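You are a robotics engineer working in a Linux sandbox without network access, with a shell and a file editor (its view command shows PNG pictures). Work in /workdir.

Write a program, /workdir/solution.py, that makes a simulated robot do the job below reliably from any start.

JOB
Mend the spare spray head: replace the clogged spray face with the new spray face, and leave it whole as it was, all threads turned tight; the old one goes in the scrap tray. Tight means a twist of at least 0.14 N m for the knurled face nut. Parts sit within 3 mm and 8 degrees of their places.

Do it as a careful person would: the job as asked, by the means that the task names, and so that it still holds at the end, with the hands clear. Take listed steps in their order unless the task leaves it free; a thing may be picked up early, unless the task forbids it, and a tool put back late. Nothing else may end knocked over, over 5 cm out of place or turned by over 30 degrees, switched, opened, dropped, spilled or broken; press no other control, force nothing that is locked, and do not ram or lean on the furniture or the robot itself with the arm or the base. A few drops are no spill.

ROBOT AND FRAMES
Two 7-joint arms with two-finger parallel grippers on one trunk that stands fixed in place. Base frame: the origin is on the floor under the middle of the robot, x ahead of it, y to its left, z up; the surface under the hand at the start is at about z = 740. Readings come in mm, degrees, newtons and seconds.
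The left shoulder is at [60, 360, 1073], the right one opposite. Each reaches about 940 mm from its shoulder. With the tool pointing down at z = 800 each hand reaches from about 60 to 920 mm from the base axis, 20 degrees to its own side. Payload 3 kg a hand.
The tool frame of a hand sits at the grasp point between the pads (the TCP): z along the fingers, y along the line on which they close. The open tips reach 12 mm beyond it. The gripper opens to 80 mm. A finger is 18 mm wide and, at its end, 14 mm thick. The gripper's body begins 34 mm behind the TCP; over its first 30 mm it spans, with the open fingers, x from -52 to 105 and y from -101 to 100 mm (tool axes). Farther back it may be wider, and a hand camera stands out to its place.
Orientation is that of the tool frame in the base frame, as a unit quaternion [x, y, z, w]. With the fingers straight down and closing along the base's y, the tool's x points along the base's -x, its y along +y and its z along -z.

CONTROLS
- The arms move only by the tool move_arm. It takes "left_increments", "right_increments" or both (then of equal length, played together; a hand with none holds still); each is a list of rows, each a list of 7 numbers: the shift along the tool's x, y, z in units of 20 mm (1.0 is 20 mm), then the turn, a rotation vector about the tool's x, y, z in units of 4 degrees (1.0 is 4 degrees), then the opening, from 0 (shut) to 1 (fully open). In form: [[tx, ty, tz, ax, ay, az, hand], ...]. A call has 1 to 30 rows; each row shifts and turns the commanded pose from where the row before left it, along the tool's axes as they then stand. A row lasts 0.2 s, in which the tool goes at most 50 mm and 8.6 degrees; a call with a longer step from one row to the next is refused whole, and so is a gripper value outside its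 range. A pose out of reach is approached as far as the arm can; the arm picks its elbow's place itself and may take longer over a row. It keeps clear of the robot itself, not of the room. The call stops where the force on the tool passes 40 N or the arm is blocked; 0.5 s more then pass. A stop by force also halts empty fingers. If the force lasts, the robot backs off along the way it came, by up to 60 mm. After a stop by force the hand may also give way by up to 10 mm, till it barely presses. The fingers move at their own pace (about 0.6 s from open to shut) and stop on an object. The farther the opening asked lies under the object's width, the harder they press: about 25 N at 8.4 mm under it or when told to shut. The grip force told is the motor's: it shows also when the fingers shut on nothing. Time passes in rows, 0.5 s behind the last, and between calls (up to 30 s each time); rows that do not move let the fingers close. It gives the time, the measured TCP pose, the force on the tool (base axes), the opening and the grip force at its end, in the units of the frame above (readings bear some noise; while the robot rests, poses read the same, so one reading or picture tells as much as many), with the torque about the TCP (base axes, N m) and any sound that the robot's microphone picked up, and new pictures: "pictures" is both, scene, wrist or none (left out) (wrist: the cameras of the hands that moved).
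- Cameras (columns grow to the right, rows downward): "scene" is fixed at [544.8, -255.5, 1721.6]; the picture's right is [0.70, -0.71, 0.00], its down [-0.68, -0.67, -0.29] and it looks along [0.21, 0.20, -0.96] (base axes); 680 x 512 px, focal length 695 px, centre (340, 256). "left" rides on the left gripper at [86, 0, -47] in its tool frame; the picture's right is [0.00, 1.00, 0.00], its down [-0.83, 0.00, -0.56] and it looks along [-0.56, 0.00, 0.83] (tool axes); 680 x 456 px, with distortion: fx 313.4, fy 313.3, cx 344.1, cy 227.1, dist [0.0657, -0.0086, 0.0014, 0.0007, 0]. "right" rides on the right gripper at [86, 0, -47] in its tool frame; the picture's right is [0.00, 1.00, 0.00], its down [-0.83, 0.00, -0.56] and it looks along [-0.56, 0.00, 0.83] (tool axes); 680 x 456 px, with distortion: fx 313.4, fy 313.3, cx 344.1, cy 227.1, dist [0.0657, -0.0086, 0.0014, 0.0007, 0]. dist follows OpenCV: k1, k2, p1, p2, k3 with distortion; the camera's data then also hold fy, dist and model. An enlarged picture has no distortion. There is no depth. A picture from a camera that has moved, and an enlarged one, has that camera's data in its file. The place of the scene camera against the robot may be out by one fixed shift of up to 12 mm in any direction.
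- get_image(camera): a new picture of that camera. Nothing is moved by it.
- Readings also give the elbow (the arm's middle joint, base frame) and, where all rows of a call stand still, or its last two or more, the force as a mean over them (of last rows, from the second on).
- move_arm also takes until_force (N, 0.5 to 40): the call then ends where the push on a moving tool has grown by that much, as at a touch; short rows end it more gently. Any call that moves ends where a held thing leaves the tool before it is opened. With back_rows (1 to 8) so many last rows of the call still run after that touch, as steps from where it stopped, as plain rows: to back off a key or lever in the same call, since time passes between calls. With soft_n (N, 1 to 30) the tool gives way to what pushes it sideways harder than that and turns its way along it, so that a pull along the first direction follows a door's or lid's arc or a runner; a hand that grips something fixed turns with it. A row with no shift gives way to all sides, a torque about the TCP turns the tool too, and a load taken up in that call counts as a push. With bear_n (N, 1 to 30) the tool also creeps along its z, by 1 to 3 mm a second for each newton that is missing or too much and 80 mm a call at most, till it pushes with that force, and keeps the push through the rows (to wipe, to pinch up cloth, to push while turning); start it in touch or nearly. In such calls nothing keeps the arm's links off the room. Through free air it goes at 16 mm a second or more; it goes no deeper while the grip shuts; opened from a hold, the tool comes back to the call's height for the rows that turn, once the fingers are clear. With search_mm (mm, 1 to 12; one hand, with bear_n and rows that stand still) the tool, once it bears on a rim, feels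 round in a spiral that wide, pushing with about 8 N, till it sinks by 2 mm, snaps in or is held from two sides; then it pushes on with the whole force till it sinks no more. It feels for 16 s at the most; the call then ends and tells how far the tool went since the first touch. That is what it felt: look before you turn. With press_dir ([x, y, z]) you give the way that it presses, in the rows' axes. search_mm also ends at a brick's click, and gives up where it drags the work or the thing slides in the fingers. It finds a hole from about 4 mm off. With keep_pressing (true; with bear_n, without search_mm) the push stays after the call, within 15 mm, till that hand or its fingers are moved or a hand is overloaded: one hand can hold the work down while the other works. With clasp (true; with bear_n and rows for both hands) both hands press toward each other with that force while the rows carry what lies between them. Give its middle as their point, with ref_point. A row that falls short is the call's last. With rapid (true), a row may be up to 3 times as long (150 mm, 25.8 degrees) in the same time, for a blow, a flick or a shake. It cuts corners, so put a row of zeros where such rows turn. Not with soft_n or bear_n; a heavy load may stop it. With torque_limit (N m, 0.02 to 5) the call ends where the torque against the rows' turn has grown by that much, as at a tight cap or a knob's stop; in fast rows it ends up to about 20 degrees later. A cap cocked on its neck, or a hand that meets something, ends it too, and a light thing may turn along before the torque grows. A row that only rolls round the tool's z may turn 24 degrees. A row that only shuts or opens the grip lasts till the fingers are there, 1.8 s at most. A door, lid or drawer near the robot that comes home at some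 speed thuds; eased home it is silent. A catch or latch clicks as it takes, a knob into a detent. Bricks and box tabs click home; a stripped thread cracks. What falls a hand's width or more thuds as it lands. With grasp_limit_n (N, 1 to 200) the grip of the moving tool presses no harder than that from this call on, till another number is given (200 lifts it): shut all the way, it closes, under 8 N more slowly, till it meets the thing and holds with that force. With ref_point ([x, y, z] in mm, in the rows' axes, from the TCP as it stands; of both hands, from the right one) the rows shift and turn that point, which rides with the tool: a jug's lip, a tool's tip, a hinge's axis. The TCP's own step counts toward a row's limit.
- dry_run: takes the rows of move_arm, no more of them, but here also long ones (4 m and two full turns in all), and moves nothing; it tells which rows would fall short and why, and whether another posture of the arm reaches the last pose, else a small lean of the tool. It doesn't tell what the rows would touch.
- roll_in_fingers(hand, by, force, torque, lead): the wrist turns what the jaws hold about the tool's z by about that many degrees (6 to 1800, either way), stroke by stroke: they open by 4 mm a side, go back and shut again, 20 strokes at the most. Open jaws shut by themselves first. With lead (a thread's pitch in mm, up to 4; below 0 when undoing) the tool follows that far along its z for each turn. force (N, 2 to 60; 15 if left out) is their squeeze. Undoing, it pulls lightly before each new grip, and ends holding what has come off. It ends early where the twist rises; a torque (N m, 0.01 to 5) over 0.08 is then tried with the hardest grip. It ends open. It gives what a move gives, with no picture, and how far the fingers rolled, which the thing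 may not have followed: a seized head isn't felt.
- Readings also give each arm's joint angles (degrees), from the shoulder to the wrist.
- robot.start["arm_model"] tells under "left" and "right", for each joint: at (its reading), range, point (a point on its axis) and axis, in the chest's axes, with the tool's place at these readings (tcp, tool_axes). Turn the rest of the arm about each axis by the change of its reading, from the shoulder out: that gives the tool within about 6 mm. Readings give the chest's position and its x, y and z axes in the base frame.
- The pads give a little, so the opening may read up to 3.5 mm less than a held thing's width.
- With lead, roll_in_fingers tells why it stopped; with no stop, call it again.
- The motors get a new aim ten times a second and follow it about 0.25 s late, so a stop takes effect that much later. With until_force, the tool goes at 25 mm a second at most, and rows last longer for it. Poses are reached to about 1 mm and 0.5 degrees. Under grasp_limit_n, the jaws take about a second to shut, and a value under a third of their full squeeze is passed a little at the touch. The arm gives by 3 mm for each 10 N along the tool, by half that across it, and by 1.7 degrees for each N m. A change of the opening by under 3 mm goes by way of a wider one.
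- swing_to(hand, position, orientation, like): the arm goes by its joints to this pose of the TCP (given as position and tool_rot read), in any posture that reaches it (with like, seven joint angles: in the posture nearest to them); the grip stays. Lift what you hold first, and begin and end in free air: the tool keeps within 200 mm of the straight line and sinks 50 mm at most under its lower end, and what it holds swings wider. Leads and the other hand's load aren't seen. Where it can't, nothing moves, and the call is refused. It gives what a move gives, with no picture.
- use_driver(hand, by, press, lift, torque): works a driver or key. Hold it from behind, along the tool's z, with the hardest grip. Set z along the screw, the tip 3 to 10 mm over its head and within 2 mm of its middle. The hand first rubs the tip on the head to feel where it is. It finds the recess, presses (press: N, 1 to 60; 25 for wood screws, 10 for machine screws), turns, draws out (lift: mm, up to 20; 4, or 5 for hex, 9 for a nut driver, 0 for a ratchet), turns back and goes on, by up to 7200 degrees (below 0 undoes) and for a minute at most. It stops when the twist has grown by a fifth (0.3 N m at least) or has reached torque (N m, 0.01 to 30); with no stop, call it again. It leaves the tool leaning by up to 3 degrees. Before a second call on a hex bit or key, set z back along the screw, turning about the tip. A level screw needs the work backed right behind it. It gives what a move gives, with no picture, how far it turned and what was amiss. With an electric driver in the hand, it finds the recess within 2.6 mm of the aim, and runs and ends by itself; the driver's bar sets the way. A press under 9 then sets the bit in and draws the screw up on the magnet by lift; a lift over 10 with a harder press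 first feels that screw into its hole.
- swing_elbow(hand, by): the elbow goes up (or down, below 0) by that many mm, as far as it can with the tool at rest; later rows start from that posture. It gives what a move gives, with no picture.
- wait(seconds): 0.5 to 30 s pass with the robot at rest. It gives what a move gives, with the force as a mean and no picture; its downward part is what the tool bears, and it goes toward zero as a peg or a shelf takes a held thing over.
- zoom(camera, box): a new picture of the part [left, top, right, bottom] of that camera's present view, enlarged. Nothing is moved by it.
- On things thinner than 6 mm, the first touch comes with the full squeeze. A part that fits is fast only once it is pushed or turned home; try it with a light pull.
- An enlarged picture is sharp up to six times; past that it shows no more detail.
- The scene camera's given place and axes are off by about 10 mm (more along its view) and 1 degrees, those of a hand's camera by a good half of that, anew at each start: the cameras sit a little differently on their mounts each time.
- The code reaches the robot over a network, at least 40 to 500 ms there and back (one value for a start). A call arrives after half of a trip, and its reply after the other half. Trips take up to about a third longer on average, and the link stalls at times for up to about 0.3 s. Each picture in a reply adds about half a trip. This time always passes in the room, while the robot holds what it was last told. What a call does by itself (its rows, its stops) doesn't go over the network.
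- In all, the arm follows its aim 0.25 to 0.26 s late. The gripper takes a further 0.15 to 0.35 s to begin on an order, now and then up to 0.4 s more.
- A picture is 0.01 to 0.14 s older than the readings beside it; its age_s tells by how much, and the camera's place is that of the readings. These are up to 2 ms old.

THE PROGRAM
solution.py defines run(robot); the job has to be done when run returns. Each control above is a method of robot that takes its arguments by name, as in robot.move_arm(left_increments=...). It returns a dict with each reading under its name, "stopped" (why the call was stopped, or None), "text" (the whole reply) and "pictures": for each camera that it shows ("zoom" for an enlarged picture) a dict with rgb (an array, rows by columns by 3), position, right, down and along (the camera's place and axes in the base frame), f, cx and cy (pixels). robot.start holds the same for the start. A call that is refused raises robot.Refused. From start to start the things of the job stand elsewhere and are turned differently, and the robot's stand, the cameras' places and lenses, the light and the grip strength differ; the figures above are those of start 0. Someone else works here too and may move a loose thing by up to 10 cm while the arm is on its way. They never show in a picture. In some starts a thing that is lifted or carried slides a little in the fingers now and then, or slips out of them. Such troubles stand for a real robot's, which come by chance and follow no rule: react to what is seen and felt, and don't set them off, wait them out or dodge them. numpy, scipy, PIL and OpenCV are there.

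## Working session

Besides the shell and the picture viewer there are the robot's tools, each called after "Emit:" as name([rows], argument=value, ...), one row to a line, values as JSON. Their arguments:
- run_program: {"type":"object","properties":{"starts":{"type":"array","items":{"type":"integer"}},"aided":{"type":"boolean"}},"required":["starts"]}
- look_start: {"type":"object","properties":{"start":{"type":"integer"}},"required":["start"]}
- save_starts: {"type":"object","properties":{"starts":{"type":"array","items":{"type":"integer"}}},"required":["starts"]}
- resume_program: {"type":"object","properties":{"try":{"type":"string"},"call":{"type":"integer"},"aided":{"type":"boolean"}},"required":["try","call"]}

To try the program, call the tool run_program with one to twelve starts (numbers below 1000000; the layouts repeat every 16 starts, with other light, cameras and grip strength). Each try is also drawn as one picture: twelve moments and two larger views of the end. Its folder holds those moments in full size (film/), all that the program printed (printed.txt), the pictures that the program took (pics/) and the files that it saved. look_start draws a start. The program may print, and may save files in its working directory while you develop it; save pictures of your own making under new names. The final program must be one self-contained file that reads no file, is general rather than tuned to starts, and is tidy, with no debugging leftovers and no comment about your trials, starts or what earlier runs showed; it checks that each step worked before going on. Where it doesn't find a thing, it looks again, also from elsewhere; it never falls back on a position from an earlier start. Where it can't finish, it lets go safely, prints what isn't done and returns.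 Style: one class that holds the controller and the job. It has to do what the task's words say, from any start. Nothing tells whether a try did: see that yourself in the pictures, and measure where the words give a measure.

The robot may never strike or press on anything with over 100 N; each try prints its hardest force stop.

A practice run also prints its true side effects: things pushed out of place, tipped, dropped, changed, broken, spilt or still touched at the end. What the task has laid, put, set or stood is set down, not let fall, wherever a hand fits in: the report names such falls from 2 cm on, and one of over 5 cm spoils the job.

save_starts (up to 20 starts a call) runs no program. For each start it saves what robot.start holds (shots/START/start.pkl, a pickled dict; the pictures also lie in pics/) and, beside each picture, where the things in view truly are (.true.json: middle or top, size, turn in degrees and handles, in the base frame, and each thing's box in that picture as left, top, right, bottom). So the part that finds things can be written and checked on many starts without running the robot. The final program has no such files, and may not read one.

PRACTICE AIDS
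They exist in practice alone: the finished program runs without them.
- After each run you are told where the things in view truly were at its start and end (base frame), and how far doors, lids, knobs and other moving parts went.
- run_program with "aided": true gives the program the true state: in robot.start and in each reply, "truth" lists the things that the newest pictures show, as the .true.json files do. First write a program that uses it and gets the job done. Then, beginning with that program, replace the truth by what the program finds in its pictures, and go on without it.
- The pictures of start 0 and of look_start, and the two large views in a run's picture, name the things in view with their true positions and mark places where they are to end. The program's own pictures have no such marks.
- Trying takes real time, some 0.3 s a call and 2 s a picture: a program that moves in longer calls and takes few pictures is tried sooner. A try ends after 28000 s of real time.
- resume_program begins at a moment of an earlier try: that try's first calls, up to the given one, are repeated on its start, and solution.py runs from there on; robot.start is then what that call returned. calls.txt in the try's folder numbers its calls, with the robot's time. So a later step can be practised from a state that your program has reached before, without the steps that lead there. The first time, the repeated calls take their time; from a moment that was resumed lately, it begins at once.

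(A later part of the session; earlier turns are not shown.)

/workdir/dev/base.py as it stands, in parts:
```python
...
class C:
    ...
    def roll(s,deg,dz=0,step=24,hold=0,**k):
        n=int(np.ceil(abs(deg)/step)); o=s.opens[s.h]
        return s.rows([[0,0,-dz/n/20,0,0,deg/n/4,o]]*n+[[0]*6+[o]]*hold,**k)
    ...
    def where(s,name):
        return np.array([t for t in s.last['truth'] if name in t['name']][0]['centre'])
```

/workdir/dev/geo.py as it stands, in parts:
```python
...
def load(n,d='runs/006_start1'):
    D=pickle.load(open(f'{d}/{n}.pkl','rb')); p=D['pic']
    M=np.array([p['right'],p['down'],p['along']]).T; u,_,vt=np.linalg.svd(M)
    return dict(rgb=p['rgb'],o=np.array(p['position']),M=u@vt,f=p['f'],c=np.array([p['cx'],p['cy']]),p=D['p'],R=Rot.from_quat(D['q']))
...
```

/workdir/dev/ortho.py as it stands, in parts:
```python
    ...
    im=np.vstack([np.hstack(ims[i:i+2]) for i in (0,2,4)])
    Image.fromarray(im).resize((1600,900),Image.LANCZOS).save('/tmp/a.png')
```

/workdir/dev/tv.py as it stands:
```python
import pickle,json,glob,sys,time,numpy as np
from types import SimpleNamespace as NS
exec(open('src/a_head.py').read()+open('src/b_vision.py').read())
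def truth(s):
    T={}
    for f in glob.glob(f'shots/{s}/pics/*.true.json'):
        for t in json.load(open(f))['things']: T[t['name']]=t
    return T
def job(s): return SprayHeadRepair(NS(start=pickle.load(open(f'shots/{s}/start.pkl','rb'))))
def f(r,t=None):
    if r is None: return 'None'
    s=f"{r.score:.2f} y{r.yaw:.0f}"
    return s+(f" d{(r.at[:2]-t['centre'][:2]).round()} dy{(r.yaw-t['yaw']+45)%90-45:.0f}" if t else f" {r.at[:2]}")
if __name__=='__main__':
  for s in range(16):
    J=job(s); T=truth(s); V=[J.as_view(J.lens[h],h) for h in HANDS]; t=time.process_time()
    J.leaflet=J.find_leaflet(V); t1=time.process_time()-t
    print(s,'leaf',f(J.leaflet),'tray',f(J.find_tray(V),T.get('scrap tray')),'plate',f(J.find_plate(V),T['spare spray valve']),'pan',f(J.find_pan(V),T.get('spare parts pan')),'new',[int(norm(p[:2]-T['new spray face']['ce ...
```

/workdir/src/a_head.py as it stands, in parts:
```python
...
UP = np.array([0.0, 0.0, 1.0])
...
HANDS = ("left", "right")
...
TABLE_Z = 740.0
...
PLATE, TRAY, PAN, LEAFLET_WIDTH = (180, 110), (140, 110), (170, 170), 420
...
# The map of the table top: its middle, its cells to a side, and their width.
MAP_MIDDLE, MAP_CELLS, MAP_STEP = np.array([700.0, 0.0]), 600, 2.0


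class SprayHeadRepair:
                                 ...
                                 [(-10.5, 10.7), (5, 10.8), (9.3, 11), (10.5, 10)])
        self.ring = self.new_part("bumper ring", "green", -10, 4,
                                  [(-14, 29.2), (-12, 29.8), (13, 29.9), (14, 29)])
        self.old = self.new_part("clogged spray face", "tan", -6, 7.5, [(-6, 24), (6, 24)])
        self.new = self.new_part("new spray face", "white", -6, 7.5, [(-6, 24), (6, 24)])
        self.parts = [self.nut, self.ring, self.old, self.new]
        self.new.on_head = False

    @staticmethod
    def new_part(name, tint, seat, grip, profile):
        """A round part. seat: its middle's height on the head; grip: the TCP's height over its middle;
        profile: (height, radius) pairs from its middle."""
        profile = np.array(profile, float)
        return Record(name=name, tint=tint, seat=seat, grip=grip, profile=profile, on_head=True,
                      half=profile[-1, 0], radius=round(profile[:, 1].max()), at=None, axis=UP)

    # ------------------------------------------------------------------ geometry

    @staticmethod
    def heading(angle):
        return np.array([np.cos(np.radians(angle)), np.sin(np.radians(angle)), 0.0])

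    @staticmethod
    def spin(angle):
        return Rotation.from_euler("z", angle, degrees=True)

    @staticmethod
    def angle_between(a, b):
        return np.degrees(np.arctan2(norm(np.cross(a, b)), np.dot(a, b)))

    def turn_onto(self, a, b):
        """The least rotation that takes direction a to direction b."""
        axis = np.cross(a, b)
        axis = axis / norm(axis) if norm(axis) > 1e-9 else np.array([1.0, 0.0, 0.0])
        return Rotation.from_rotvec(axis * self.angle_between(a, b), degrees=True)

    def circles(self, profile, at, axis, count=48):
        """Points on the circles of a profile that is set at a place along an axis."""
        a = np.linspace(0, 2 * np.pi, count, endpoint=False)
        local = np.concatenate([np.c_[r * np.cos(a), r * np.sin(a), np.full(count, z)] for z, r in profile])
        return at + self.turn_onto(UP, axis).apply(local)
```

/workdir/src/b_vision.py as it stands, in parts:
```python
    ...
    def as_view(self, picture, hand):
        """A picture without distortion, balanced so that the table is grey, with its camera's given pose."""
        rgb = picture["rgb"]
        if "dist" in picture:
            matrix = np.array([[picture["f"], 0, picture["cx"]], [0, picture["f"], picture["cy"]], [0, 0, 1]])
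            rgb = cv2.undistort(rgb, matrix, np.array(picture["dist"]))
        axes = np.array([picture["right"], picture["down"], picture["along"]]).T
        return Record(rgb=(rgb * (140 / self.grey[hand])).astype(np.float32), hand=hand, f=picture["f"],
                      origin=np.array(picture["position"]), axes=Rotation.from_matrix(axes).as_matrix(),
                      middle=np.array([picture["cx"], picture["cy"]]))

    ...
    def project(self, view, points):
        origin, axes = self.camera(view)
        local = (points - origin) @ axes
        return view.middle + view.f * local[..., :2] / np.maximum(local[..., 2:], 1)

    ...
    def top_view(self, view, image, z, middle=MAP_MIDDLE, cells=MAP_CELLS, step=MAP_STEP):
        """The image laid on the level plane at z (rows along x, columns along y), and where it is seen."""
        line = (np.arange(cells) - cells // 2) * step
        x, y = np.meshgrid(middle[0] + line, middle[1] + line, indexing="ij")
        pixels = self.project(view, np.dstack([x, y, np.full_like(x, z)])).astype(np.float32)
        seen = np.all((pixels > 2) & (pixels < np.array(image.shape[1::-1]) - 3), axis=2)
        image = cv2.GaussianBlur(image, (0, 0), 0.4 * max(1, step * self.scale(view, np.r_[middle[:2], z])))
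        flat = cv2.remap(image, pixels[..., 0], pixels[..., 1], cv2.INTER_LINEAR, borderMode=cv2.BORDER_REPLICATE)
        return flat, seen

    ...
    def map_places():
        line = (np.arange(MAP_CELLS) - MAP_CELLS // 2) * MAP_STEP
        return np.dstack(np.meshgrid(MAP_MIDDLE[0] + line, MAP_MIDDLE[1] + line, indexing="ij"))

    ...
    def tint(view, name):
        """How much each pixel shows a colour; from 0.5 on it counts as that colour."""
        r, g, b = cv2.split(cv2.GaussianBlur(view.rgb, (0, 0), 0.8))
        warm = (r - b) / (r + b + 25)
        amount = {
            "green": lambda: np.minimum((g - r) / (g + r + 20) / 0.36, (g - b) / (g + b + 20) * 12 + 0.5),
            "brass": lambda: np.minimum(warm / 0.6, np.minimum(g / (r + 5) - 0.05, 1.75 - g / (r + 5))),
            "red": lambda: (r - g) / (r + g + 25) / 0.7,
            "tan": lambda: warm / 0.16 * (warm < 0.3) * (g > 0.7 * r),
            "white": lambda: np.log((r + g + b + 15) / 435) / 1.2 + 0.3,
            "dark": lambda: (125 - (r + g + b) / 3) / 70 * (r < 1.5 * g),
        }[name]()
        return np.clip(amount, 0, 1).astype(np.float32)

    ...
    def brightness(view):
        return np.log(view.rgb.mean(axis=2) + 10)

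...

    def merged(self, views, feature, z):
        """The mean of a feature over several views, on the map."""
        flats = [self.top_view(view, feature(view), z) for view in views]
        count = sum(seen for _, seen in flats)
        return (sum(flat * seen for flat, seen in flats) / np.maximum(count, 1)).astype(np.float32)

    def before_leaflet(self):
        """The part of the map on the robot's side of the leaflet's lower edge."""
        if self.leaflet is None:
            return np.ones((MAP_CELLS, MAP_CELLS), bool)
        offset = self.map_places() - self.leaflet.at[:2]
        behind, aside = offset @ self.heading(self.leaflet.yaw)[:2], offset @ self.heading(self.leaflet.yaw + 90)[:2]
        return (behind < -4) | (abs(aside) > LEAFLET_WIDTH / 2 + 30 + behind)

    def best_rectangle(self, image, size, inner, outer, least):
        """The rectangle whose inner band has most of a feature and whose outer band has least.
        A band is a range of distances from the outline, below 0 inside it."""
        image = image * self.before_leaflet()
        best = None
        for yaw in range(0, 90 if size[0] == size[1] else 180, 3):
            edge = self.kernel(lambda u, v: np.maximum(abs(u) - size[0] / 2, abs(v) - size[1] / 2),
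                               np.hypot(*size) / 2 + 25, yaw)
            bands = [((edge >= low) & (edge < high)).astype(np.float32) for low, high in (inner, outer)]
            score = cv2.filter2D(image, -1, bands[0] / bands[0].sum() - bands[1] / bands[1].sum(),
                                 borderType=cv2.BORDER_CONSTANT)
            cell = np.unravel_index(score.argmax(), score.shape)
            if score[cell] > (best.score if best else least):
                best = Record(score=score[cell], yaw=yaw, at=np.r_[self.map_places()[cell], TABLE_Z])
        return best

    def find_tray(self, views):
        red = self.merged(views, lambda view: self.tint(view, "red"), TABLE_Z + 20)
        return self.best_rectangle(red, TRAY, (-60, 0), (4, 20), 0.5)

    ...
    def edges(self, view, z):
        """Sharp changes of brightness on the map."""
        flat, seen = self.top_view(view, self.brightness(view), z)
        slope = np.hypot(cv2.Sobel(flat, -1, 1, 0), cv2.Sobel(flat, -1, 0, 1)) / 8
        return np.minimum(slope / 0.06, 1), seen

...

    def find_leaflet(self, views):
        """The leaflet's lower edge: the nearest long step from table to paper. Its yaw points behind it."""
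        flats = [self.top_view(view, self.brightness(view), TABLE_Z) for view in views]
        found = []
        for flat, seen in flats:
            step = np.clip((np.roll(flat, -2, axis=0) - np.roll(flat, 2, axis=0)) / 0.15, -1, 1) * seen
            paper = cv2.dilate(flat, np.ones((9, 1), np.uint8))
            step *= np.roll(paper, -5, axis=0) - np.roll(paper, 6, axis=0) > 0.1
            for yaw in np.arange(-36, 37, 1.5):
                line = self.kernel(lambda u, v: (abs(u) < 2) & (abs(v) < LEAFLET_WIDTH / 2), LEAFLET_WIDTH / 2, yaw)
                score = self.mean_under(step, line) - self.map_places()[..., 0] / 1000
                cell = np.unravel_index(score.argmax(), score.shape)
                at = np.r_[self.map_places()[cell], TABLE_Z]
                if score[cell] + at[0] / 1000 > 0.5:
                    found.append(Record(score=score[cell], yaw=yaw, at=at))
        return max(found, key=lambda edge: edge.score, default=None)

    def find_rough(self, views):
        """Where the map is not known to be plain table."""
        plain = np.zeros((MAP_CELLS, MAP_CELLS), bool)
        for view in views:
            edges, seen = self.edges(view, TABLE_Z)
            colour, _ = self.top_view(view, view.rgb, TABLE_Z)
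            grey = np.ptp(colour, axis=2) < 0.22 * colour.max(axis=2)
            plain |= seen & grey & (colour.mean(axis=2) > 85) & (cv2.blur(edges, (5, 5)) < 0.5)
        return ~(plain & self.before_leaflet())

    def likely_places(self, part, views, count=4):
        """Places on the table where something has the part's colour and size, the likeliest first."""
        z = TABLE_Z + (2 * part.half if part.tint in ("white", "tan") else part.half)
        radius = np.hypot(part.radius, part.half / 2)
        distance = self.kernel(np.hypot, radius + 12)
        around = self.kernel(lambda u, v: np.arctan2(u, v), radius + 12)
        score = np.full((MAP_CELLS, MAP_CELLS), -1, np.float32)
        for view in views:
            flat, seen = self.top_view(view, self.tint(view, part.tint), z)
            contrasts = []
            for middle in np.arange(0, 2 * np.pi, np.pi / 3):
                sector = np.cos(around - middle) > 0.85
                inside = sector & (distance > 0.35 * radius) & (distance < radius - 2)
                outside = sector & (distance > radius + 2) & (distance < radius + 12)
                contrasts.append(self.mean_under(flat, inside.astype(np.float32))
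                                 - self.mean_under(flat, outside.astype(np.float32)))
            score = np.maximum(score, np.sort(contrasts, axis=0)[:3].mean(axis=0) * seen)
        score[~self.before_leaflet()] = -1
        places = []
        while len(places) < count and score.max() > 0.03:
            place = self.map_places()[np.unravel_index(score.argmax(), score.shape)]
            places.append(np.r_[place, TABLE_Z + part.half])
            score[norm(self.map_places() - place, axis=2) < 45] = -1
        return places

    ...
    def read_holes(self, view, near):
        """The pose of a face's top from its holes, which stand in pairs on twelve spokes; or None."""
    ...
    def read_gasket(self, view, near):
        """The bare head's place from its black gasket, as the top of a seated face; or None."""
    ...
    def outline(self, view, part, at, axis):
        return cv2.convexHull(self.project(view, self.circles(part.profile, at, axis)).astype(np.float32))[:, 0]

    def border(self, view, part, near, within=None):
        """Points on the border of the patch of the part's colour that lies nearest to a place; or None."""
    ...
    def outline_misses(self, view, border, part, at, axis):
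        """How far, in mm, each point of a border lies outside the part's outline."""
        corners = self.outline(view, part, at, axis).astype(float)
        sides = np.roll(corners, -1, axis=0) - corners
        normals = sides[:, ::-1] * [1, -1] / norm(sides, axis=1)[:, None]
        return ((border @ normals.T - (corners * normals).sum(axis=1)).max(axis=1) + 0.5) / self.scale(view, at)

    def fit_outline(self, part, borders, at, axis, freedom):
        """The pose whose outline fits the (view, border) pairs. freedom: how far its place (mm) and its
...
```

```bash
cd /workdir; python3 - <<'EOF'
import re
s=open('src/b_vision.py').read()
s=s.replace('''            rgb = cv2.undistort(rgb, matrix, np.array(picture["dist"]))
''','''            maps = cv2.initUndistortRectifyMap(matrix, np.array(picture["dist"]), None, matrix, rgb.shape[1::-1],
                                               cv2.CV_32FC1)
            rgb = cv2.remap(rgb, *maps, cv2.INTER_LINEAR, borderMode=cv2.BORDER_REPLICATE)
''')
a=s.index('    @staticmethod\n    def map_places'); b=s.index('    @staticmethod\n    def tint')
s=s[:a]+s[b:]
s=s.replace('self.map_places()','MAP')
a=s.index('    def best_rectangle'); b=s.index('    def find_tray')
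s=s[:a]+'''    @staticmethod
    def best_turned(image, yaws, rate):
        """Turns the map by each yaw, so that its rows run along it, and gives the best place by rate(map)."""
        best = None
        for yaw in yaws:
            turn = cv2.getRotationMatrix2D((MAP_CELLS // 2,) * 2, float(yaw), 1)
            score = rate(cv2.warpAffine(image, turn, image.shape[:2], flags=cv2.INTER_LINEAR | cv2.WARP_INVERSE_MAP))
            _, most, _, cell = cv2.minMaxLoc(score)
            if best is None or most > best.score:
                column, row = turn @ (*cell, 1)
                best = Record(score=most, yaw=yaw, at=np.r_[MAP[0, 0] + MAP_STEP * np.array([row, column]), TABLE_Z])
        return best

    def best_rectangle(self, image, size, inner, outer, least):
        """The rectangle whose inner band has most of a feature and whose outer band has least; or None.
        A band is a range of distances from the outline, below 0 inside it."""
        def band_mean(turned, band):
            boxes = [[int((side + 2 * grow) / MAP_STEP) | 1 for side in size[::-1]] for grow in band]
            low, high = (cv2.boxFilter(turned, -1, box, normalize=False, borderType=cv2.BORDER_CONSTANT)
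                         for box in boxes)
            return (high - low) / float(np.prod(boxes[1]) - np.prod(boxes[0]))

        best = self.best_turned((image * self.before_leaflet()).astype(np.float32),
                                range(0, 90 if size[0] == size[1] else 180, 3),
                                lambda turned: band_mean(turned, inner) - band_mean(turned, outer))
        return best if best.score > least else None

'''+s[b:]
s=s.replace("TRAY, (-60, 0)","TRAY, (-40, 0)")
a=s.index('    def find_leaflet'); b=s.index('    def find_rough')
s=s[:a]+'''    def find_leaflet(self, views):
        """The leaflet's lower edge: the nearest long step from table to paper. Its yaw points behind it."""
        def rate(turned):
            step, distance = cv2.split(cv2.blur(turned, (int(LEAFLET_WIDTH / MAP_STEP), 1),
                                                borderType=cv2.BORDER_CONSTANT))
            return np.where(step > 0.5, step + 1 - turned[..., 1], 0).astype(np.float32)

        found = []
        for view in views:
            flat, seen = self.top_view(view, self.brightness(view), TABLE_Z)
            paper = cv2.dilate(flat, np.ones((9, 1), np.uint8))
            step = np.minimum(np.roll(flat, -2, axis=0) - np.roll(flat, 2, axis=0),
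                              np.roll(paper, -5, axis=0) - np.roll(paper, 7, axis=0))
            layers = np.dstack([np.clip(step / 0.15, 0, 1) * seen, MAP[..., 0] / 300 - 3]).astype(np.float32)
            found.append(self.best_turned(layers, np.arange(-36, 37, 1.5), rate))
        best = max(found, key=lambda edge: edge.score)
        return best if best.score > 0 else None

'''+s[b:]
s=s.replace('''            step, distance = cv2.split(cv2.blur(turned, (int(LEAFLET_WIDTH / MAP_STEP), 1),
                                                borderType=cv2.BORDER_CONSTANT))
''','''            step = cv2.blur(turned[..., 0], (int(LEAFLET_WIDTH / MAP_STEP), 1), borderType=cv2.BORDER_CONSTANT)
''')
open('src/b_vision.py','w').write(s)
s=open('src/a_head.py').read()
s=s.replace('''np.array([700.0, 0.0]), 600, 2.0
''','''np.array([700.0, 0.0]), 600, 2.0
MAP = MAP_MIDDLE + MAP_STEP * (np.moveaxis(np.indices((MAP_CELLS, MAP_CELLS)), 0, 2) - MAP_CELLS // 2)
''')
open('src/a_head.py','w').write(s)
EOF
python3 dev/tv.py
```

```text
0 leaf 2.15 y0 [730.  24.] tray None plate 0.49 y90 d[-20.  -1.] dy-9 pan None new [608, 640, 619, 455] t 2.3 8.0
1 leaf 2.39 y9 [647.9960888   34.28692491] tray 0.50 y75 d[5. 1.] dy1 plate 0.56 y96 d[-6.  3.] dy2 pan None new [119, 201, 662, 185] t 2.0 7.0
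2 leaf 2.13 y-36 [733.10678315 -46.30270952] tray None plate 0.57 y54 d[3. 2.] dy-1 pan 0.69 y0 [798. 246.] new [1, 264, 477, 287] t 2.0 7.0
3 leaf 2.02 y-3 [893.58699417 178.11253659] tray 0.52 y105 d[11. -1.] dy1 plate 0.52 y69 d[ 1. -0.] dy1 pan 0.53 y0 d[ 5. -2.] dy0 new [9, 928, 910, 947] t 2.0 7.5
4 leaf 2.05 y15 [813.00834254  88.25596023] tray None plate 0.56 y99 d[-4. -8.] dy2 pan None new [6, 1073, 1027, 79] t 2.0 7.1
5 leaf 2.22 y2 [696.59699672 129.95545225] tray None plate 0.39 y90 d[-42.  -1.] dy-10 pan None new [613, 591, 218, 381] t 2.0 7.5
6 leaf 2.30 y-6 [706.59430215   5.33996059] tray None plate 0.54 y84 d[-7. -2.] dy-4 pan 0.48 y0 d[ -3. -10.] dy0 new [104, 298, 145, 212] t 1.7 6.9
7 leaf 2.04 y-4 [882.55599481 -76.55918469] tray 0.50 y93 [ 802.13176462 -190.91648084] plate 0.51 y57 d[-0. -5.] dy0 pan 0.61 y0 d[-1.  6.] dy0 new [8, 183, 965, 177] t 1.9 7.4
8 leaf 2.25 y4 [826.19315499  27.98727626] tray 0.51 y87 d[6. 2.] dy1 plate 0.37 y111 d[ 3. -4.] dy-4 pan 0.69 y0 d[ 5. 10.] dy0 new [13, 920, 1041, 242] t 2.0 7.2
9 leaf 2.00 y-6 [896.89731735  93.9332019 ] tray None plate 0.40 y117 d[ 4. -4.] dy2 pan 0.70 y0 d[-1.  8.] dy0 new [12, 298, 205, 773] t 1.9 6.8
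10 leaf 1.97 y0 [908.  46.] tray None plate 0.54 y0 d[289. 447.] dy-12 pan 0.71 y0 d[-1. -8.] dy0 new [3, 218, 924, 323] t 1.8 7.2
11 leaf 2.31 y-4 [808.13782662  -2.49207834] tray 0.51 y111 d[ 2. -2.] dy0 plate 0.53 y96 d[ 1. -5.] dy0 pan 0.67 y0 d[ -5. -12.] dy0 new [6, 415, 296, 380] t 2.0 7.6
12 leaf 3.67 y0 [ 398. -270.] tray None plate 0.30 y0 d[-91. 635.] dy11 pan None new [272, 289, 261, 468] t 2.1 8.0
13 leaf 2.26 y36 [671.77331153  11.62987782] tray None plate 0.66 y126 d[-2. -1.] dy-2 pan None new [784, 460, 417, 556] t 2.1 8.0
14 leaf 2.28 y-3 [670.95768297 133.70319301] tray None plate 0.38 y87 d[-43.  16.] dy16 pan None new [890, 870, 859, 834] t 2.2 7.4
15 leaf 2.39 y3 [653.7575184   41.63691745] tray None plate 0.56 y93 d[3. 6.] dy-3 pan 0.47 y0 d[ 0. -3.] dy-1 new [124, 162, 793, 315] t 2.0 7.8
```

```bash
cd /workdir; python3 - <<'EOF'
s=open('src/b_vision.py').read()
s=s.replace('''        return Record(rgb=(rgb * (140 / self.grey[hand])).astype(np.float32), hand=hand, f=picture["f"],
''','''        return Record(rgb=(rgb * (140 / self.grey[hand])).astype(np.float32), hand=hand, f=picture["f"],
                      open=self.opening[hand] > 70,
''')
s=s.replace('''        image = cv2.GaussianBlur(image, (0, 0), 0.4''','''        across, down = np.moveaxis(pixels - view.middle, 2, 0) / view.f
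        seen &= (down < 0.27) | (abs(across) < 0.28) if view.open else down < 0.1
        image = cv2.GaussianBlur(image, (0, 0), 0.4''')
open('src/b_vision.py','w').write(s)
EOF
cat > dev/tv2.py <<'EOF'
exec(open('dev/tv.py').read().split("if __name__")[0])
from PIL import Image
rows=[]
for s in (0,5,9,13):
    J=job(s); V=[J.as_view(J.lens[h],h) for h in HANDS]
    r=[J.merged(V,lambda v:J.tint(v,n),z) for n,z in (('red',760),('dark',750),('white',752))]+[np.multiply(*J.edges(V[0],752)),J.find_rough(V)]
    rows.append(np.hstack([x[::-1,::-1][70:470] for x in r]))
Image.fromarray((np.vstack(rows)*255).astype(np.uint8)).resize((1800,960)).save('/tmp/a.png')
EOF
python3 dev/tv2.py
```

```text
(no output)
```

View /tmp/a.png

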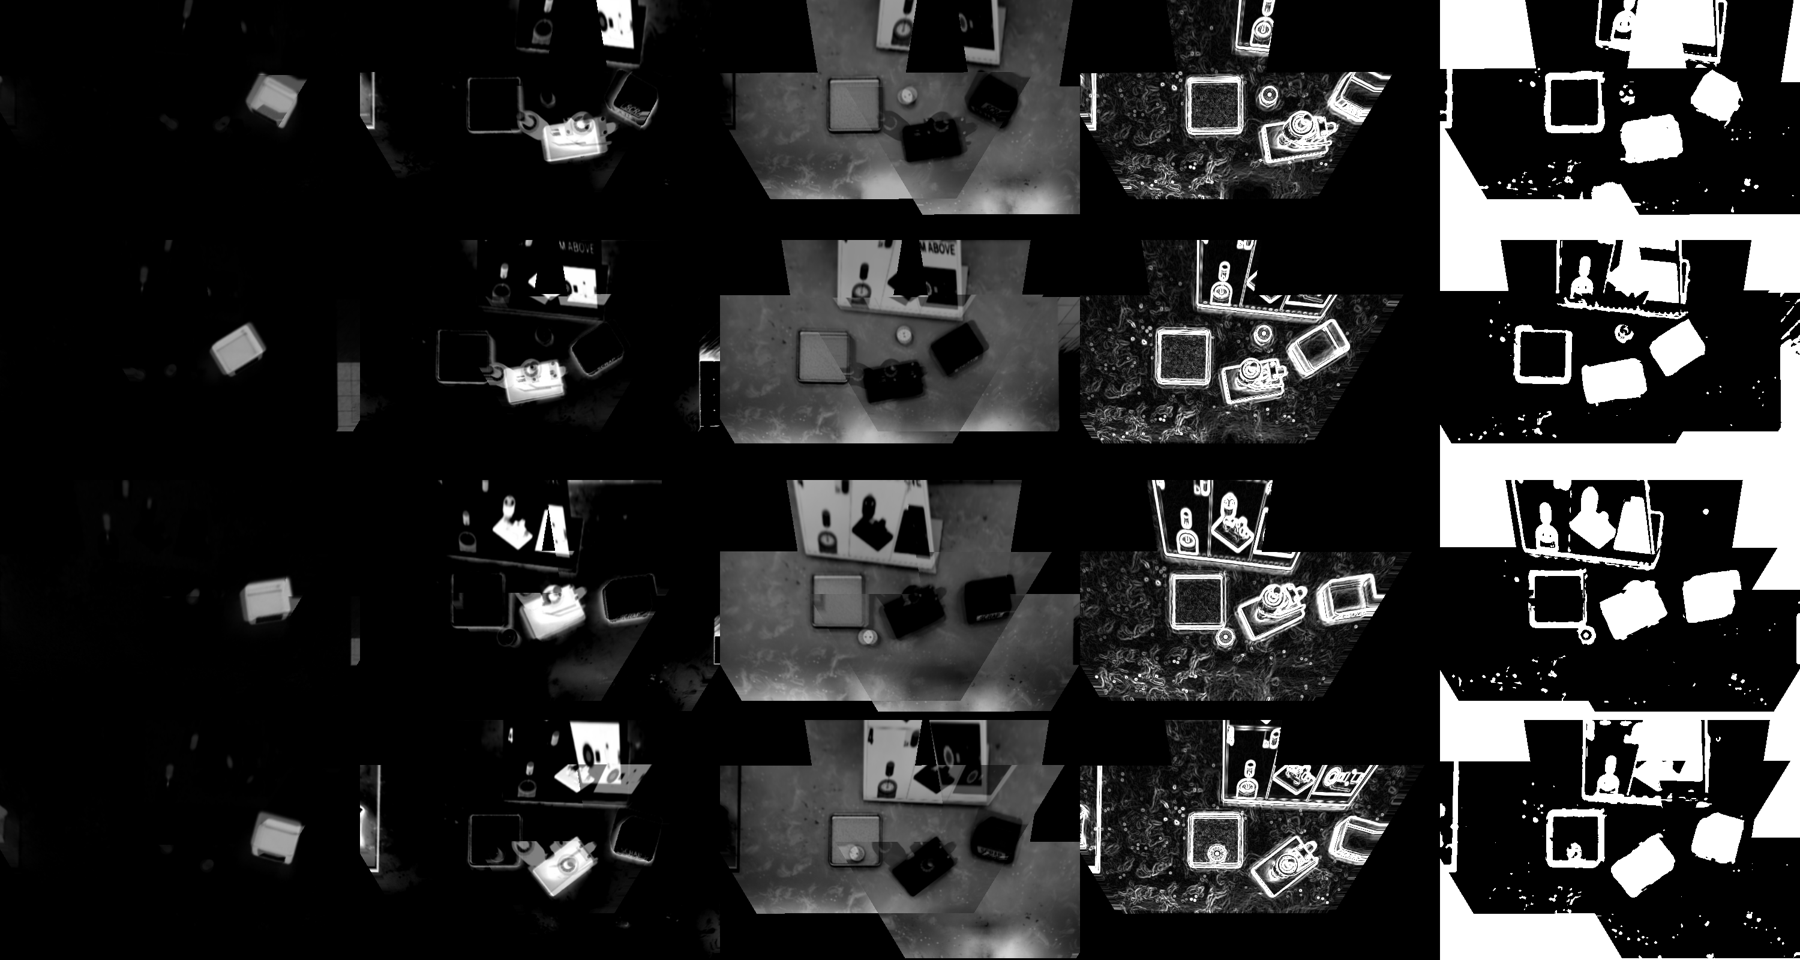

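```bash
cd /workdir; python3 - <<'EOF'
s=open('src/b_vision.py').read()
a=s.index('    def merged'); b=s.index('    def before_leaflet')
s=s[:a]+'''    def merged(self, views, feature, z):
        """The least of a feature over the views that see each place of the map."""
        flats = [self.top_view(view, feature(view), z) for view in views]
        least = np.min([np.where(seen, flat, 2) for flat, seen in flats], axis=0)
        return least * (least < 2)

'''+s[b:]
s=s.replace('"red": lambda: (r - g) / (r + g + 25) / 0.7,','"red": lambda: (r - g) / (r + g + 25) * 4 - 0.8,')
a=s.index('        found = []\n        for view in views:\n            flat, seen = self.top_view(view, self.brightness'); b=s.index('    def find_rough')
s=s[:a]+'''        coloured = self.merged(views, lambda view: np.max([self.tint(view, name) for name in ("dark", "red", "green")],
                                                          axis=0), TABLE_Z)
        steps = []
        for view in views:
            flat, seen = self.top_view(view, self.brightness(view), TABLE_Z)
            paper = cv2.dilate(flat, np.ones((9, 1), np.uint8))
            step = np.minimum(np.roll(flat, -2, axis=0) - np.roll(flat, 2, axis=0),
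                              np.roll(paper, -5, axis=0) - np.roll(paper, 7, axis=0))
            steps.append(np.clip(step / 0.15, 0, 1) * (seen & (np.roll(coloured, 8, axis=0) < 0.5)))
        layers = np.dstack([np.max(steps, axis=0), (MAP[..., 0] - 900) / 400]).astype(np.float32)
        best = self.best_turned(layers, np.arange(-36, 37, 1.5), rate)
        return best if best.score > 0 else None

'''+s[b:]
s=s.replace("np.where(step > 0.5, step + 1","np.where(step > 0.55, step + 1")
open('src/b_vision.py','w').write(s)
EOF
python3 dev/tv.py
```

```text
0 leaf 1.33 y-9 [ 989.40500609 -128.85939023] tray 0.52 y60 d[  3. -11.] dy-2 plate 0.55 y99 d[-2. -0.] dy0 pan 0.72 y0 d[3. 0.] dy0 new [14, 192, 557, 608] t 1.4 6.2
1 leaf 2.08 y6 [ 866.63754066 -131.3009141 ] tray 0.79 y75 d[6. 3.] dy1 plate 0.55 y93 d[-5.  2.] dy-1 pan 0.72 y0 d[-9.  6.] dy0 new [1, 312, 119, 201] t 1.4 6.6
2 leaf 1.62 y6 [949.07861758 213.20375762] tray 0.74 y66 d[17. -5.] dy-2 plate 0.62 y54 d[3. 2.] dy-1 pan 0.69 y0 [798. 246.] new [1, 442, 49, 828] t 1.3 6.2
3 leaf 2.02 y-3 [893.58699417 178.11253659] tray 0.84 y105 d[ 9. -1.] dy1 plate 0.62 y69 d[2. 2.] dy1 pan 0.53 y0 d[ 5. -2.] dy0 new [9, 175, 289, 315] t 1.2 6.1
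4 leaf 1.96 y-4 [914.13377674 171.7286396 ] tray 0.75 y108 d[ 2. -2.] dy1 plate 0.55 y96 d[-2. -7.] dy-1 pan 0.70 y0 d[-11. -12.] dy0 new [6, 79, 208, 180] t 1.3 6.8
5 leaf 1.95 y-6 [919.52351324   3.07036429] tray 0.82 y123 d[8. 7.] dy2 plate 0.59 y99 d[3. 3.] dy-1 pan 0.69 y0 d[4. 0.] dy1 new [7, 127, 141, 213] t 1.4 6.8
6 leaf 2.08 y-10 [ 843.75919439 -124.27909731] tray 0.73 y84 d[ 2. -1.] dy1 plate 0.61 y87 d[-4. -3.] dy-1 pan 0.69 y0 d[ -3. -10.] dy0 new [7, 269, 153, 228] t 1.4 6.5
7 leaf 2.02 y-4 [893.6971864  65.0030767] tray 0.81 y93 [ 800.13450555 -191.02115275] plate 0.64 y57 d[ 3. -4.] dy0 pan 0.61 y0 d[-1.  6.] dy0 new [8, 177, 176, 283] t 1.3 6.2
8 leaf 2.18 y4 [826.19315499  27.98727626] tray 0.78 y87 d[ 4. -0.] dy1 plate 0.47 y114 d[3. 3.] dy-1 pan 0.69 y0 d[ 5. 10.] dy0 new [13, 242, 851, 117] t 1.3 6.2
9 leaf 2.01 y-8 [895.84505545  93.23472666] tray 0.84 y99 d[ 8. -9.] dy0 plate 0.58 y114 d[ 4. -7.] dy-1 pan 0.70 y0 d[-1.  8.] dy0 new [12, 297, 67, 254] t 1.5 7.2
10 leaf 1.98 y0 [908.  46.] tray 0.76 y105 d[5. 7.] dy1 plate 0.46 y108 d[3. 2.] dy6 pan 0.71 y0 d[-1. -8.] dy0 new [3, 218, 171, 139] t 1.5 7.0
11 leaf 2.23 y-4 [808.13782662  -2.49207834] tray 0.72 y111 d[ 2. -2.] dy0 plate 0.62 y96 d[ 1. -5.] dy0 pan 0.67 y0 d[ -5. -12.] dy0 new [6, 415, 296, 380] t 1.3 7.0
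12 leaf 3.15 y0 [ 406. -390.] tray None plate 0.30 y0 d[-91. 635.] dy11 pan None new [15, 272, 289, 261] t 1.4 6.9
13 leaf 2.02 y-3 [891.4398404  -92.14546927] tray 0.71 y75 d[15. -1.] dy1 plate 0.65 y129 d[ 1. -1.] dy1 pan 0.57 y0 d[-3. -6.] dy0 new [4, 49, 170, 50] t 1.4 7.3
14 leaf 1.56 y-8 [938.57994285  65.41873487] tray 0.79 y96 d[8. 7.] dy-1 plate 0.65 y72 d[4. 6.] dy1 pan 0.62 y0 [750. 254.] new [8, 169, 310, 834] t 1.5 7.1
15 leaf 2.17 y9 [829.26457256 168.29340534] tray 0.75 y60 d[  3. -10.] dy-1 plate 0.59 y96 d[6. 6.] dy0 pan 0.66 y0 d[ 0. -3.] dy-1 new [11, 124, 162, 315] t 1.5 6.9
```

```bash
cd /workdir; python3 - <<'EOF'
s=open('src/b_vision.py').read()
a=s.index('    def find_leaflet'); b=s.index('    def likely_places')
s=s[:a]+'''    def unlike_table(self, views):
        """Where the map is dark or coloured in every view."""
        def unlike(view):
            rgb = cv2.GaussianBlur(view.rgb, (0, 0), 1)
            return ((np.ptp(rgb, axis=2) > 0.22 * rgb.max(axis=2)) | (rgb.mean(axis=2) < 85)).astype(np.float32)
        return self.merged(views, unlike, TABLE_Z) > 0.5

    def find_leaflet(self, views):
        """The leaflet's lower edge: the nearest long step from table to paper. Its yaw points behind it."""
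        def rate(turned):
            step = cv2.blur(turned, (int(LEAFLET_WIDTH / MAP_STEP), 1), borderType=cv2.BORDER_CONSTANT)
            return np.where(step > 0.5, step + 3 - MAP[..., 0] / 400, 0).astype(np.float32)

        after_table, steps = ~np.roll(self.unlike_table(views), 8, axis=0), []
        for view in views:
            flat, seen = self.top_view(view, self.brightness(view), TABLE_Z)
            paper = cv2.dilate(flat, np.ones((9, 1), np.uint8))
            step = np.minimum(np.roll(flat, -2, axis=0) - np.roll(flat, 2, axis=0),
                              np.roll(paper, -5, axis=0) - np.roll(paper, 7, axis=0))
            steps.append(np.clip(step / 0.15, 0, 1) * (seen & np.roll(seen, 8, axis=0) & after_table))
        best = self.best_turned(np.max(steps, axis=0), np.arange(-36, 37, 1.5), rate)
        return best if best.score > 0 else None

    def find_rough(self, views):
        """Where the map is not known to be plain table."""
        smooth = np.any([seen & (cv2.blur(edges, (5, 5)) < 0.6)
                         for edges, seen in (self.edges(view, TABLE_Z) for view in views)], axis=0)
        rough = ~smooth | self.unlike_table(views) | ~self.before_leaflet()
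        return cv2.morphologyEx(rough.astype(np.uint8), cv2.MORPH_OPEN, np.ones((5, 5), np.uint8)) > 0

'''+s[b:]
open('src/b_vision.py','w').write(s)
EOF
python3 dev/tv.py | cut -c1-200
cat > dev/tv3.py <<'EOF'
exec(open('dev/tv.py').read().split("if __name__")[0])
J=job(1); J.mount['left']=np.load('dev/cal1.npy')[:6]; np.set_printoptions(precision=2,suppress=True)
def L(n,d='runs/006_start1'):
    D=pickle.load(open(f'{d}/{n}.pkl','rb')); v=J.as_view(D['pic'],'left'); v.p=D['p']; v.R=Rotation.from_quat(D['q']); return v
H=np.array([610,-48.7,830.])
for n,near in [(f'cal{i}',H) for i in range(8)]+[('head_nonut',H),('head_face',H),('face_pre',H),('ring_held',H),('nut_held',H),('cal1',np.array([731,-86,752.])),('old_held',np.array([609,-48,886.])),('bare',H),('nut_parked',np.array([480,40,752.]))]:
    t=time.process_time(); r=J.read_holes(L(n),near)
    print(n,r and (r.at,r.axis,len(r.index),r.tint),'%.2f'%(time.process_time()-t))
for n in ('bare','old_held','head_face','cal0','nut_parked'): print(n,J.read_gasket(L(n),H+[5,-3,0]))
def fit(n,part,at,within=None,fr=(10,10)):
    t=time.process_time(); v=L(n); at=np.array(at,float); b=J.border(v,part,at,within)
    r=J.fit_outline(part,[(v,b)],at,UP,fr); print(n,part.name,r.at,r.axis,'%.2f'%r.fit,'tool',v.R.inv().apply(r.at-v.p),'%.2f'%(time.process_time()-t))
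fit('nut_parked',J.nut,[483,43,750]); fit('nut_held',J.nut,[610,-49,882],6); fit('ring_held',J.ring,[610,-49,888],9)
for i in (0,1,2,3,4,6): fit(f'cal{i}',J.nut,[611,-49,841],4); fit(f'cal{i}',J.ring,[611,-49,821],4)
EOF
python3 dev/tv3.py
```

```text
0 leaf 1.67 y2 [732.9511377  116.90261984] tray 0.52 y60 d[ 6. -5.] dy-2 plate 0.59 y99 d[-4. -0.] dy0 pan None new [608, 143, 673, 323] t 1.6 7.5
1 leaf 1.87 y6 [ 867.89188222 -143.23517684] tray 0.79 y75 d[6. 3.] dy1 plate 0.55 y93 d[-5.  2.] dy-1 pan 0.72 y0 d[-9.  6.] dy0 new [1, 312, 119, 201] t 1.3 6.9
2 leaf 1.31 y6 [956.71219839 159.7086322 ] tray 0.74 y66 d[17. -5.] dy-2 plate 0.62 y54 d[3. 2.] dy-1 pan 0.69 y0 [798. 246.] new [1, 49, 828, 249] t 1.4 6.8
3 leaf 1.79 y-3 [893.69166608 180.10979565] tray 0.84 y105 d[ 9. -1.] dy1 plate 0.62 y69 d[2. 2.] dy1 pan 0.53 y0 d[ 5. -2.] dy0 new [9, 175, 289, 315] t 1.3 6.5
4 leaf 1.76 y-8 [920.01185586 184.86422932] tray 0.75 y108 d[ 2. -2.] dy1 plate 0.55 y96 d[-2. -7.] dy-1 pan 0.70 y0 d[-11. -12.] dy0 new [6, 309, 79, 208] t 1.3 7.1
5 leaf 1.70 y-6 [919.73257016   5.05940808] tray 0.82 y123 d[8. 7.] dy2 plate 0.59 y99 d[3. 3.] dy-1 pan 0.69 y0 d[4. 0.] dy1 new [7, 127, 141, 213] t 1.4 7.1
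6 leaf 1.86 y-14 [881.10382343  86.10113321] tray 0.73 y84 d[ 2. -1.] dy1 plate 0.61 y87 d[-4. -3.] dy-1 pan 0.69 y0 d[ -3. -10.] dy0 new [7, 104, 165, 298] t 1.4 6.4
7 leaf 1.78 y-4 [893.85410459  66.99691137] tray 0.81 y93 [ 800.13450555 -191.02115275] plate 0.64 y57 d[ 3. -4.] dy0 pan 0.61 y0 d[-1.  6.] dy0 new [8, 177, 176, 283] t 1.4 6.0
8 leaf 1.93 y4 [826.97774595  18.01810292] tray 0.78 y87 d[ 4. -0.] dy1 plate 0.47 y114 d[3. 3.] dy-1 pan 0.69 y0 d[ 5. 10.] dy0 new [13, 242, 851, 117] t 1.3 6.6
9 leaf 1.79 y-8 [896.10610784  95.21761638] tray 0.84 y99 d[ 8. -9.] dy0 plate 0.58 y114 d[ 4. -7.] dy-1 pan 0.70 y0 d[-1.  8.] dy0 new [12, 297, 67, 254] t 1.5 6.4
10 leaf 1.73 y0 [908.  46.] tray 0.76 y105 d[5. 7.] dy1 plate 0.46 y108 d[3. 2.] dy6 pan 0.71 y0 d[-1. -8.] dy0 new [3, 218, 171, 139] t 1.3 5.9
11 leaf 1.98 y-4 [808.451663   1.495591] tray 0.72 y111 d[ 2. -2.] dy0 plate 0.62 y96 d[ 1. -5.] dy0 pan 0.67 y0 d[ -5. -12.] dy0 new [6, 415, 296, 380] t 1.1 5.6
12 leaf 1.67 y-2 [931.97285329  -4.07373736] tray 0.84 y102 [ 815.80758622 -333.20354586] plate 0.55 y78 d[-3. -7.] dy-1 pan 0.71 y0 d[-5.  2.] dy0 new [15, 423, 568, 388] t 1.2 5.8
13 leaf 1.76 y-3 [891.54451231 -90.1482102 ] tray 0.71 y75 d[15. -1.] dy1 plate 0.65 y129 d[ 1. -1.] dy1 pan 0.57 y0 d[-3. -6.] dy0 new [4, 49, 170, 50] t 1.3 6.7
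14 leaf 1.32 y-8 [938.57994285  65.41873487] tray 0.79 y96 d[8. 7.] dy-1 plate 0.65 y72 d[4. 6.] dy1 pan 0.62 y0 [750. 254.] new [8, 169, 310, 834] t 1.2 6.2
15 leaf 1.86 y9 [831.14178614 156.44114526] tray 0.75 y60 d[  3. -10.] dy-1 plate 0.59 y96 d[6. 6.] dy0 pan 0.66 y0 d[ 0. -3.] dy-1 new [11, 124, 162, 315] t 1.2 5.6
cal0 (array([609.68, -48.73, 829.79]), array([0., 0., 1.]), 16, 'tan') 0.21
cal1 (array([609.75, -48.75, 830.68]), array([-0., -0.,  1.]), 16, 'tan') 0.11
cal2 (array([609.95, -49.14, 830.56]), array([-0., -0.,  1.]), 16, 'tan') 0.10
cal3 (array([609.85, -48.28, 830.81]), array([ 0., -0.,  1.]), 16, 'tan') 0.10
cal4 (array([610.29, -48.16, 830.57]), array([-0., -0.,  1.]), 16, 'tan') 0.09
cal5 (array([610.18, -48.64, 830.25]), array([-0., -0.,  1.]), 16, 'tan') 0.08
cal6 (array([610.1 , -48.65, 830.16]), array([0., 0., 1.]), 16, 'tan') 0.19
cal7 (array([609.79, -48.65, 830.17]), array([ 0., -0.,  1.]), 17, 'tan') 0.10
head_nonut (array([609.73, -48.63, 830.39]), array([0., 0., 1.]), 24, 'tan') 0.09
head_face (array([609.66, -48.62, 830.57]), array([0., 0., 1.]), 24, 'tan') 0.09
face_pre (array([609.67, -48.67, 831.11]), array([-0.,  0.,  1.]), 22, 'tan') 0.10
ring_held (array([609.48, -48.79, 830.48]), array([-0.01,  0.  ,  1.  ]), 10, 'tan') 0.08
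nut_held (array([609.77, -48.53, 830.66]), array([0., 0., 1.]), 24, 'tan') 0.08
cal1 (array([731.43, -86.36, 752.18]), array([-0., -0.,  1.]), 24, 'white') 0.06
old_held (array([609.44, -48.34, 887.01]), array([0., 0., 1.]), 23, 'tan') 0.11
bare None 0.05
nut_parked None 0.07
bare [610.25 -48.45 830.  ]
old_held [610.   -48.45 830.  ]
head_face None
cal0 None
nut_parked None
nut_parked knurled face nut [480.3   39.55 749.32] [ 0.02 -0.01  1.  ] 0.63 tool [-0.05 -0.95 60.58] 0.38
nut_held knurled face nut [611.84 -49.27 878.95] [0.2  0.04 0.98] 0.65 tool [-2.39  0.21 11.04] 0.37
ring_held bumper ring [609.45 -48.64 881.15] [0.02 0.   1.  ] 0.87 tool [ 1.22 -0.11 12.25] 0.15
cal0 knurled face nut [610.23 -48.71 838.89] [0.02 0.01 1.  ] 0.57 tool [  0.47   0.45 120.32] 0.20
cal0 bumper ring [609.54 -48.73 818.6 ] [0.01 0.   1.  ] 0.99 tool [  1.16   0.39 140.6 ] 0.14
cal1 knurled face nut [610.49 -48.72 839.9 ] [0.05 0.   1.  ] 0.74 tool [-0.79 -0.32 60.9 ] 0.14
cal1 bumper ring [609.85 -48.76 819.27] [-0.03  0.    1.  ] 0.93 tool [-0.15 -0.36 81.53] 0.21
cal2 knurled face nut [610.48 -48.07 839.32] [0.04 0.07 1.  ] 0.75 tool [-1.34  0.81 61.08] 0.14
cal2 bumper ring [610.08 -48.68 818.89] [-0.01 -0.03  1.  ] 0.81 tool [-0.73  0.88 81.51] 0.14
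cal3 knurled face nut [610.32 -48.96 839.99] [ 0.02 -0.04  1.  ] 0.82 tool [ 0.62  0.11 60.01] 0.19
cal3 bumper ring [609.84 -48.84 819.32] [-0.    0.04  1.  ] 0.81 tool [ 0.95 -0.34 80.68] 0.28
cal4 knurled face nut [610.   -48.5  840.22] [-0.02 -0.02  1.  ] 0.73 tool [ 0.63  0.28 60.08] 0.20
cal4 bumper ring [609.9  -48.88 818.44] [0.03 0.04 1.  ] 0.67 tool [ 0.35  0.49 81.85] 0.20
cal6 knurled face nut [611.9  -51.13 838.35] [-0.16  0.22  0.96] 0.96 tool [-33.03   1.01  86.48] 0.27
cal6 bumper ring [609.78 -48.56 819.51] [-0.    0.01  1.  ] 0.84 tool [-36.3    0.44 105.32] 0.19
```

```bash
cd /workdir; cat > dev/tv4.py <<'EOF'
exec(open('dev/tv3.py').read().split("H=np")[0])
from PIL import Image
H=np.array([610.05,-48.65,830.])
ims=[]
for n,at in [('nut_parked',[480,40,750.5]),('nut_held',[610,-49,881.3]),('cal1',H+[0,0,10.5]),('cal6',H+[0,0,10.5])]:
    v=L(n); at=np.array(at,float); b=J.border(v,J.nut,at,6); k=4
    im=cv2.resize(np.clip(v.rgb,0,255).astype(np.uint8),None,fx=k,fy=k,interpolation=cv2.INTER_CUBIC)
    for p in b: cv2.circle(im,tuple(((p+.5)*k).astype(int)),2,(255,0,0),-1)
    cv2.polylines(im,[((J.outline(v,J.nut,at,UP)+.5)*k).astype(np.int32)],True,(0,0,255),1)
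    u=(J.project(v,at)*k).astype(int); ims.append(cv2.getRectSubPix(im,(680,800),tuple(map(float,u))))
Image.fromarray(np.hstack(ims)).resize((1700,500),Image.LANCZOS).save('/tmp/a.png')
for part,z in ((J.nut,10.5),(J.ring,-10)):
    D=[(v,J.border(v,part,H+[0,0,z],4),J.read_holes(v,H).at+[0,0,z]) for v in map(L,[f'cal{i}' for i in range(8)])]
    p0=part.profile.copy()
    def res(x):
        part.profile=x.reshape(-1,2)
        return np.r_[np.concatenate([J.outline_misses(v,b,part,at,UP) for v,b,at in D]),0.5*(x-p0.ravel())]
    s=least_squares(res,p0.ravel(),loss='cauchy',f_scale=0.15,diff_step=3e-3); print(s.x.reshape(-1,2).tolist(),np.median(abs(s.fun)),np.mean(abs(s.fun)<.6))
EOF
python3 dev/tv4.py
```

```text
[[-10.614501844284716, 10.779006608830372], [5.0, 10.8], [9.038386325273919, 10.951852840044541], [10.29342370211555, 9.667437199135884]] 0.09470473440651431 0.6935630099728014
[[-14.118193829274098, 29.86763986916319], [-11.991887312257024, 29.790021884117017], [10.05933808117644, 29.960865159676455], [13.076168944661395, 29.17991468445816]] 0.13242039053556726 0.7988450433108758
```

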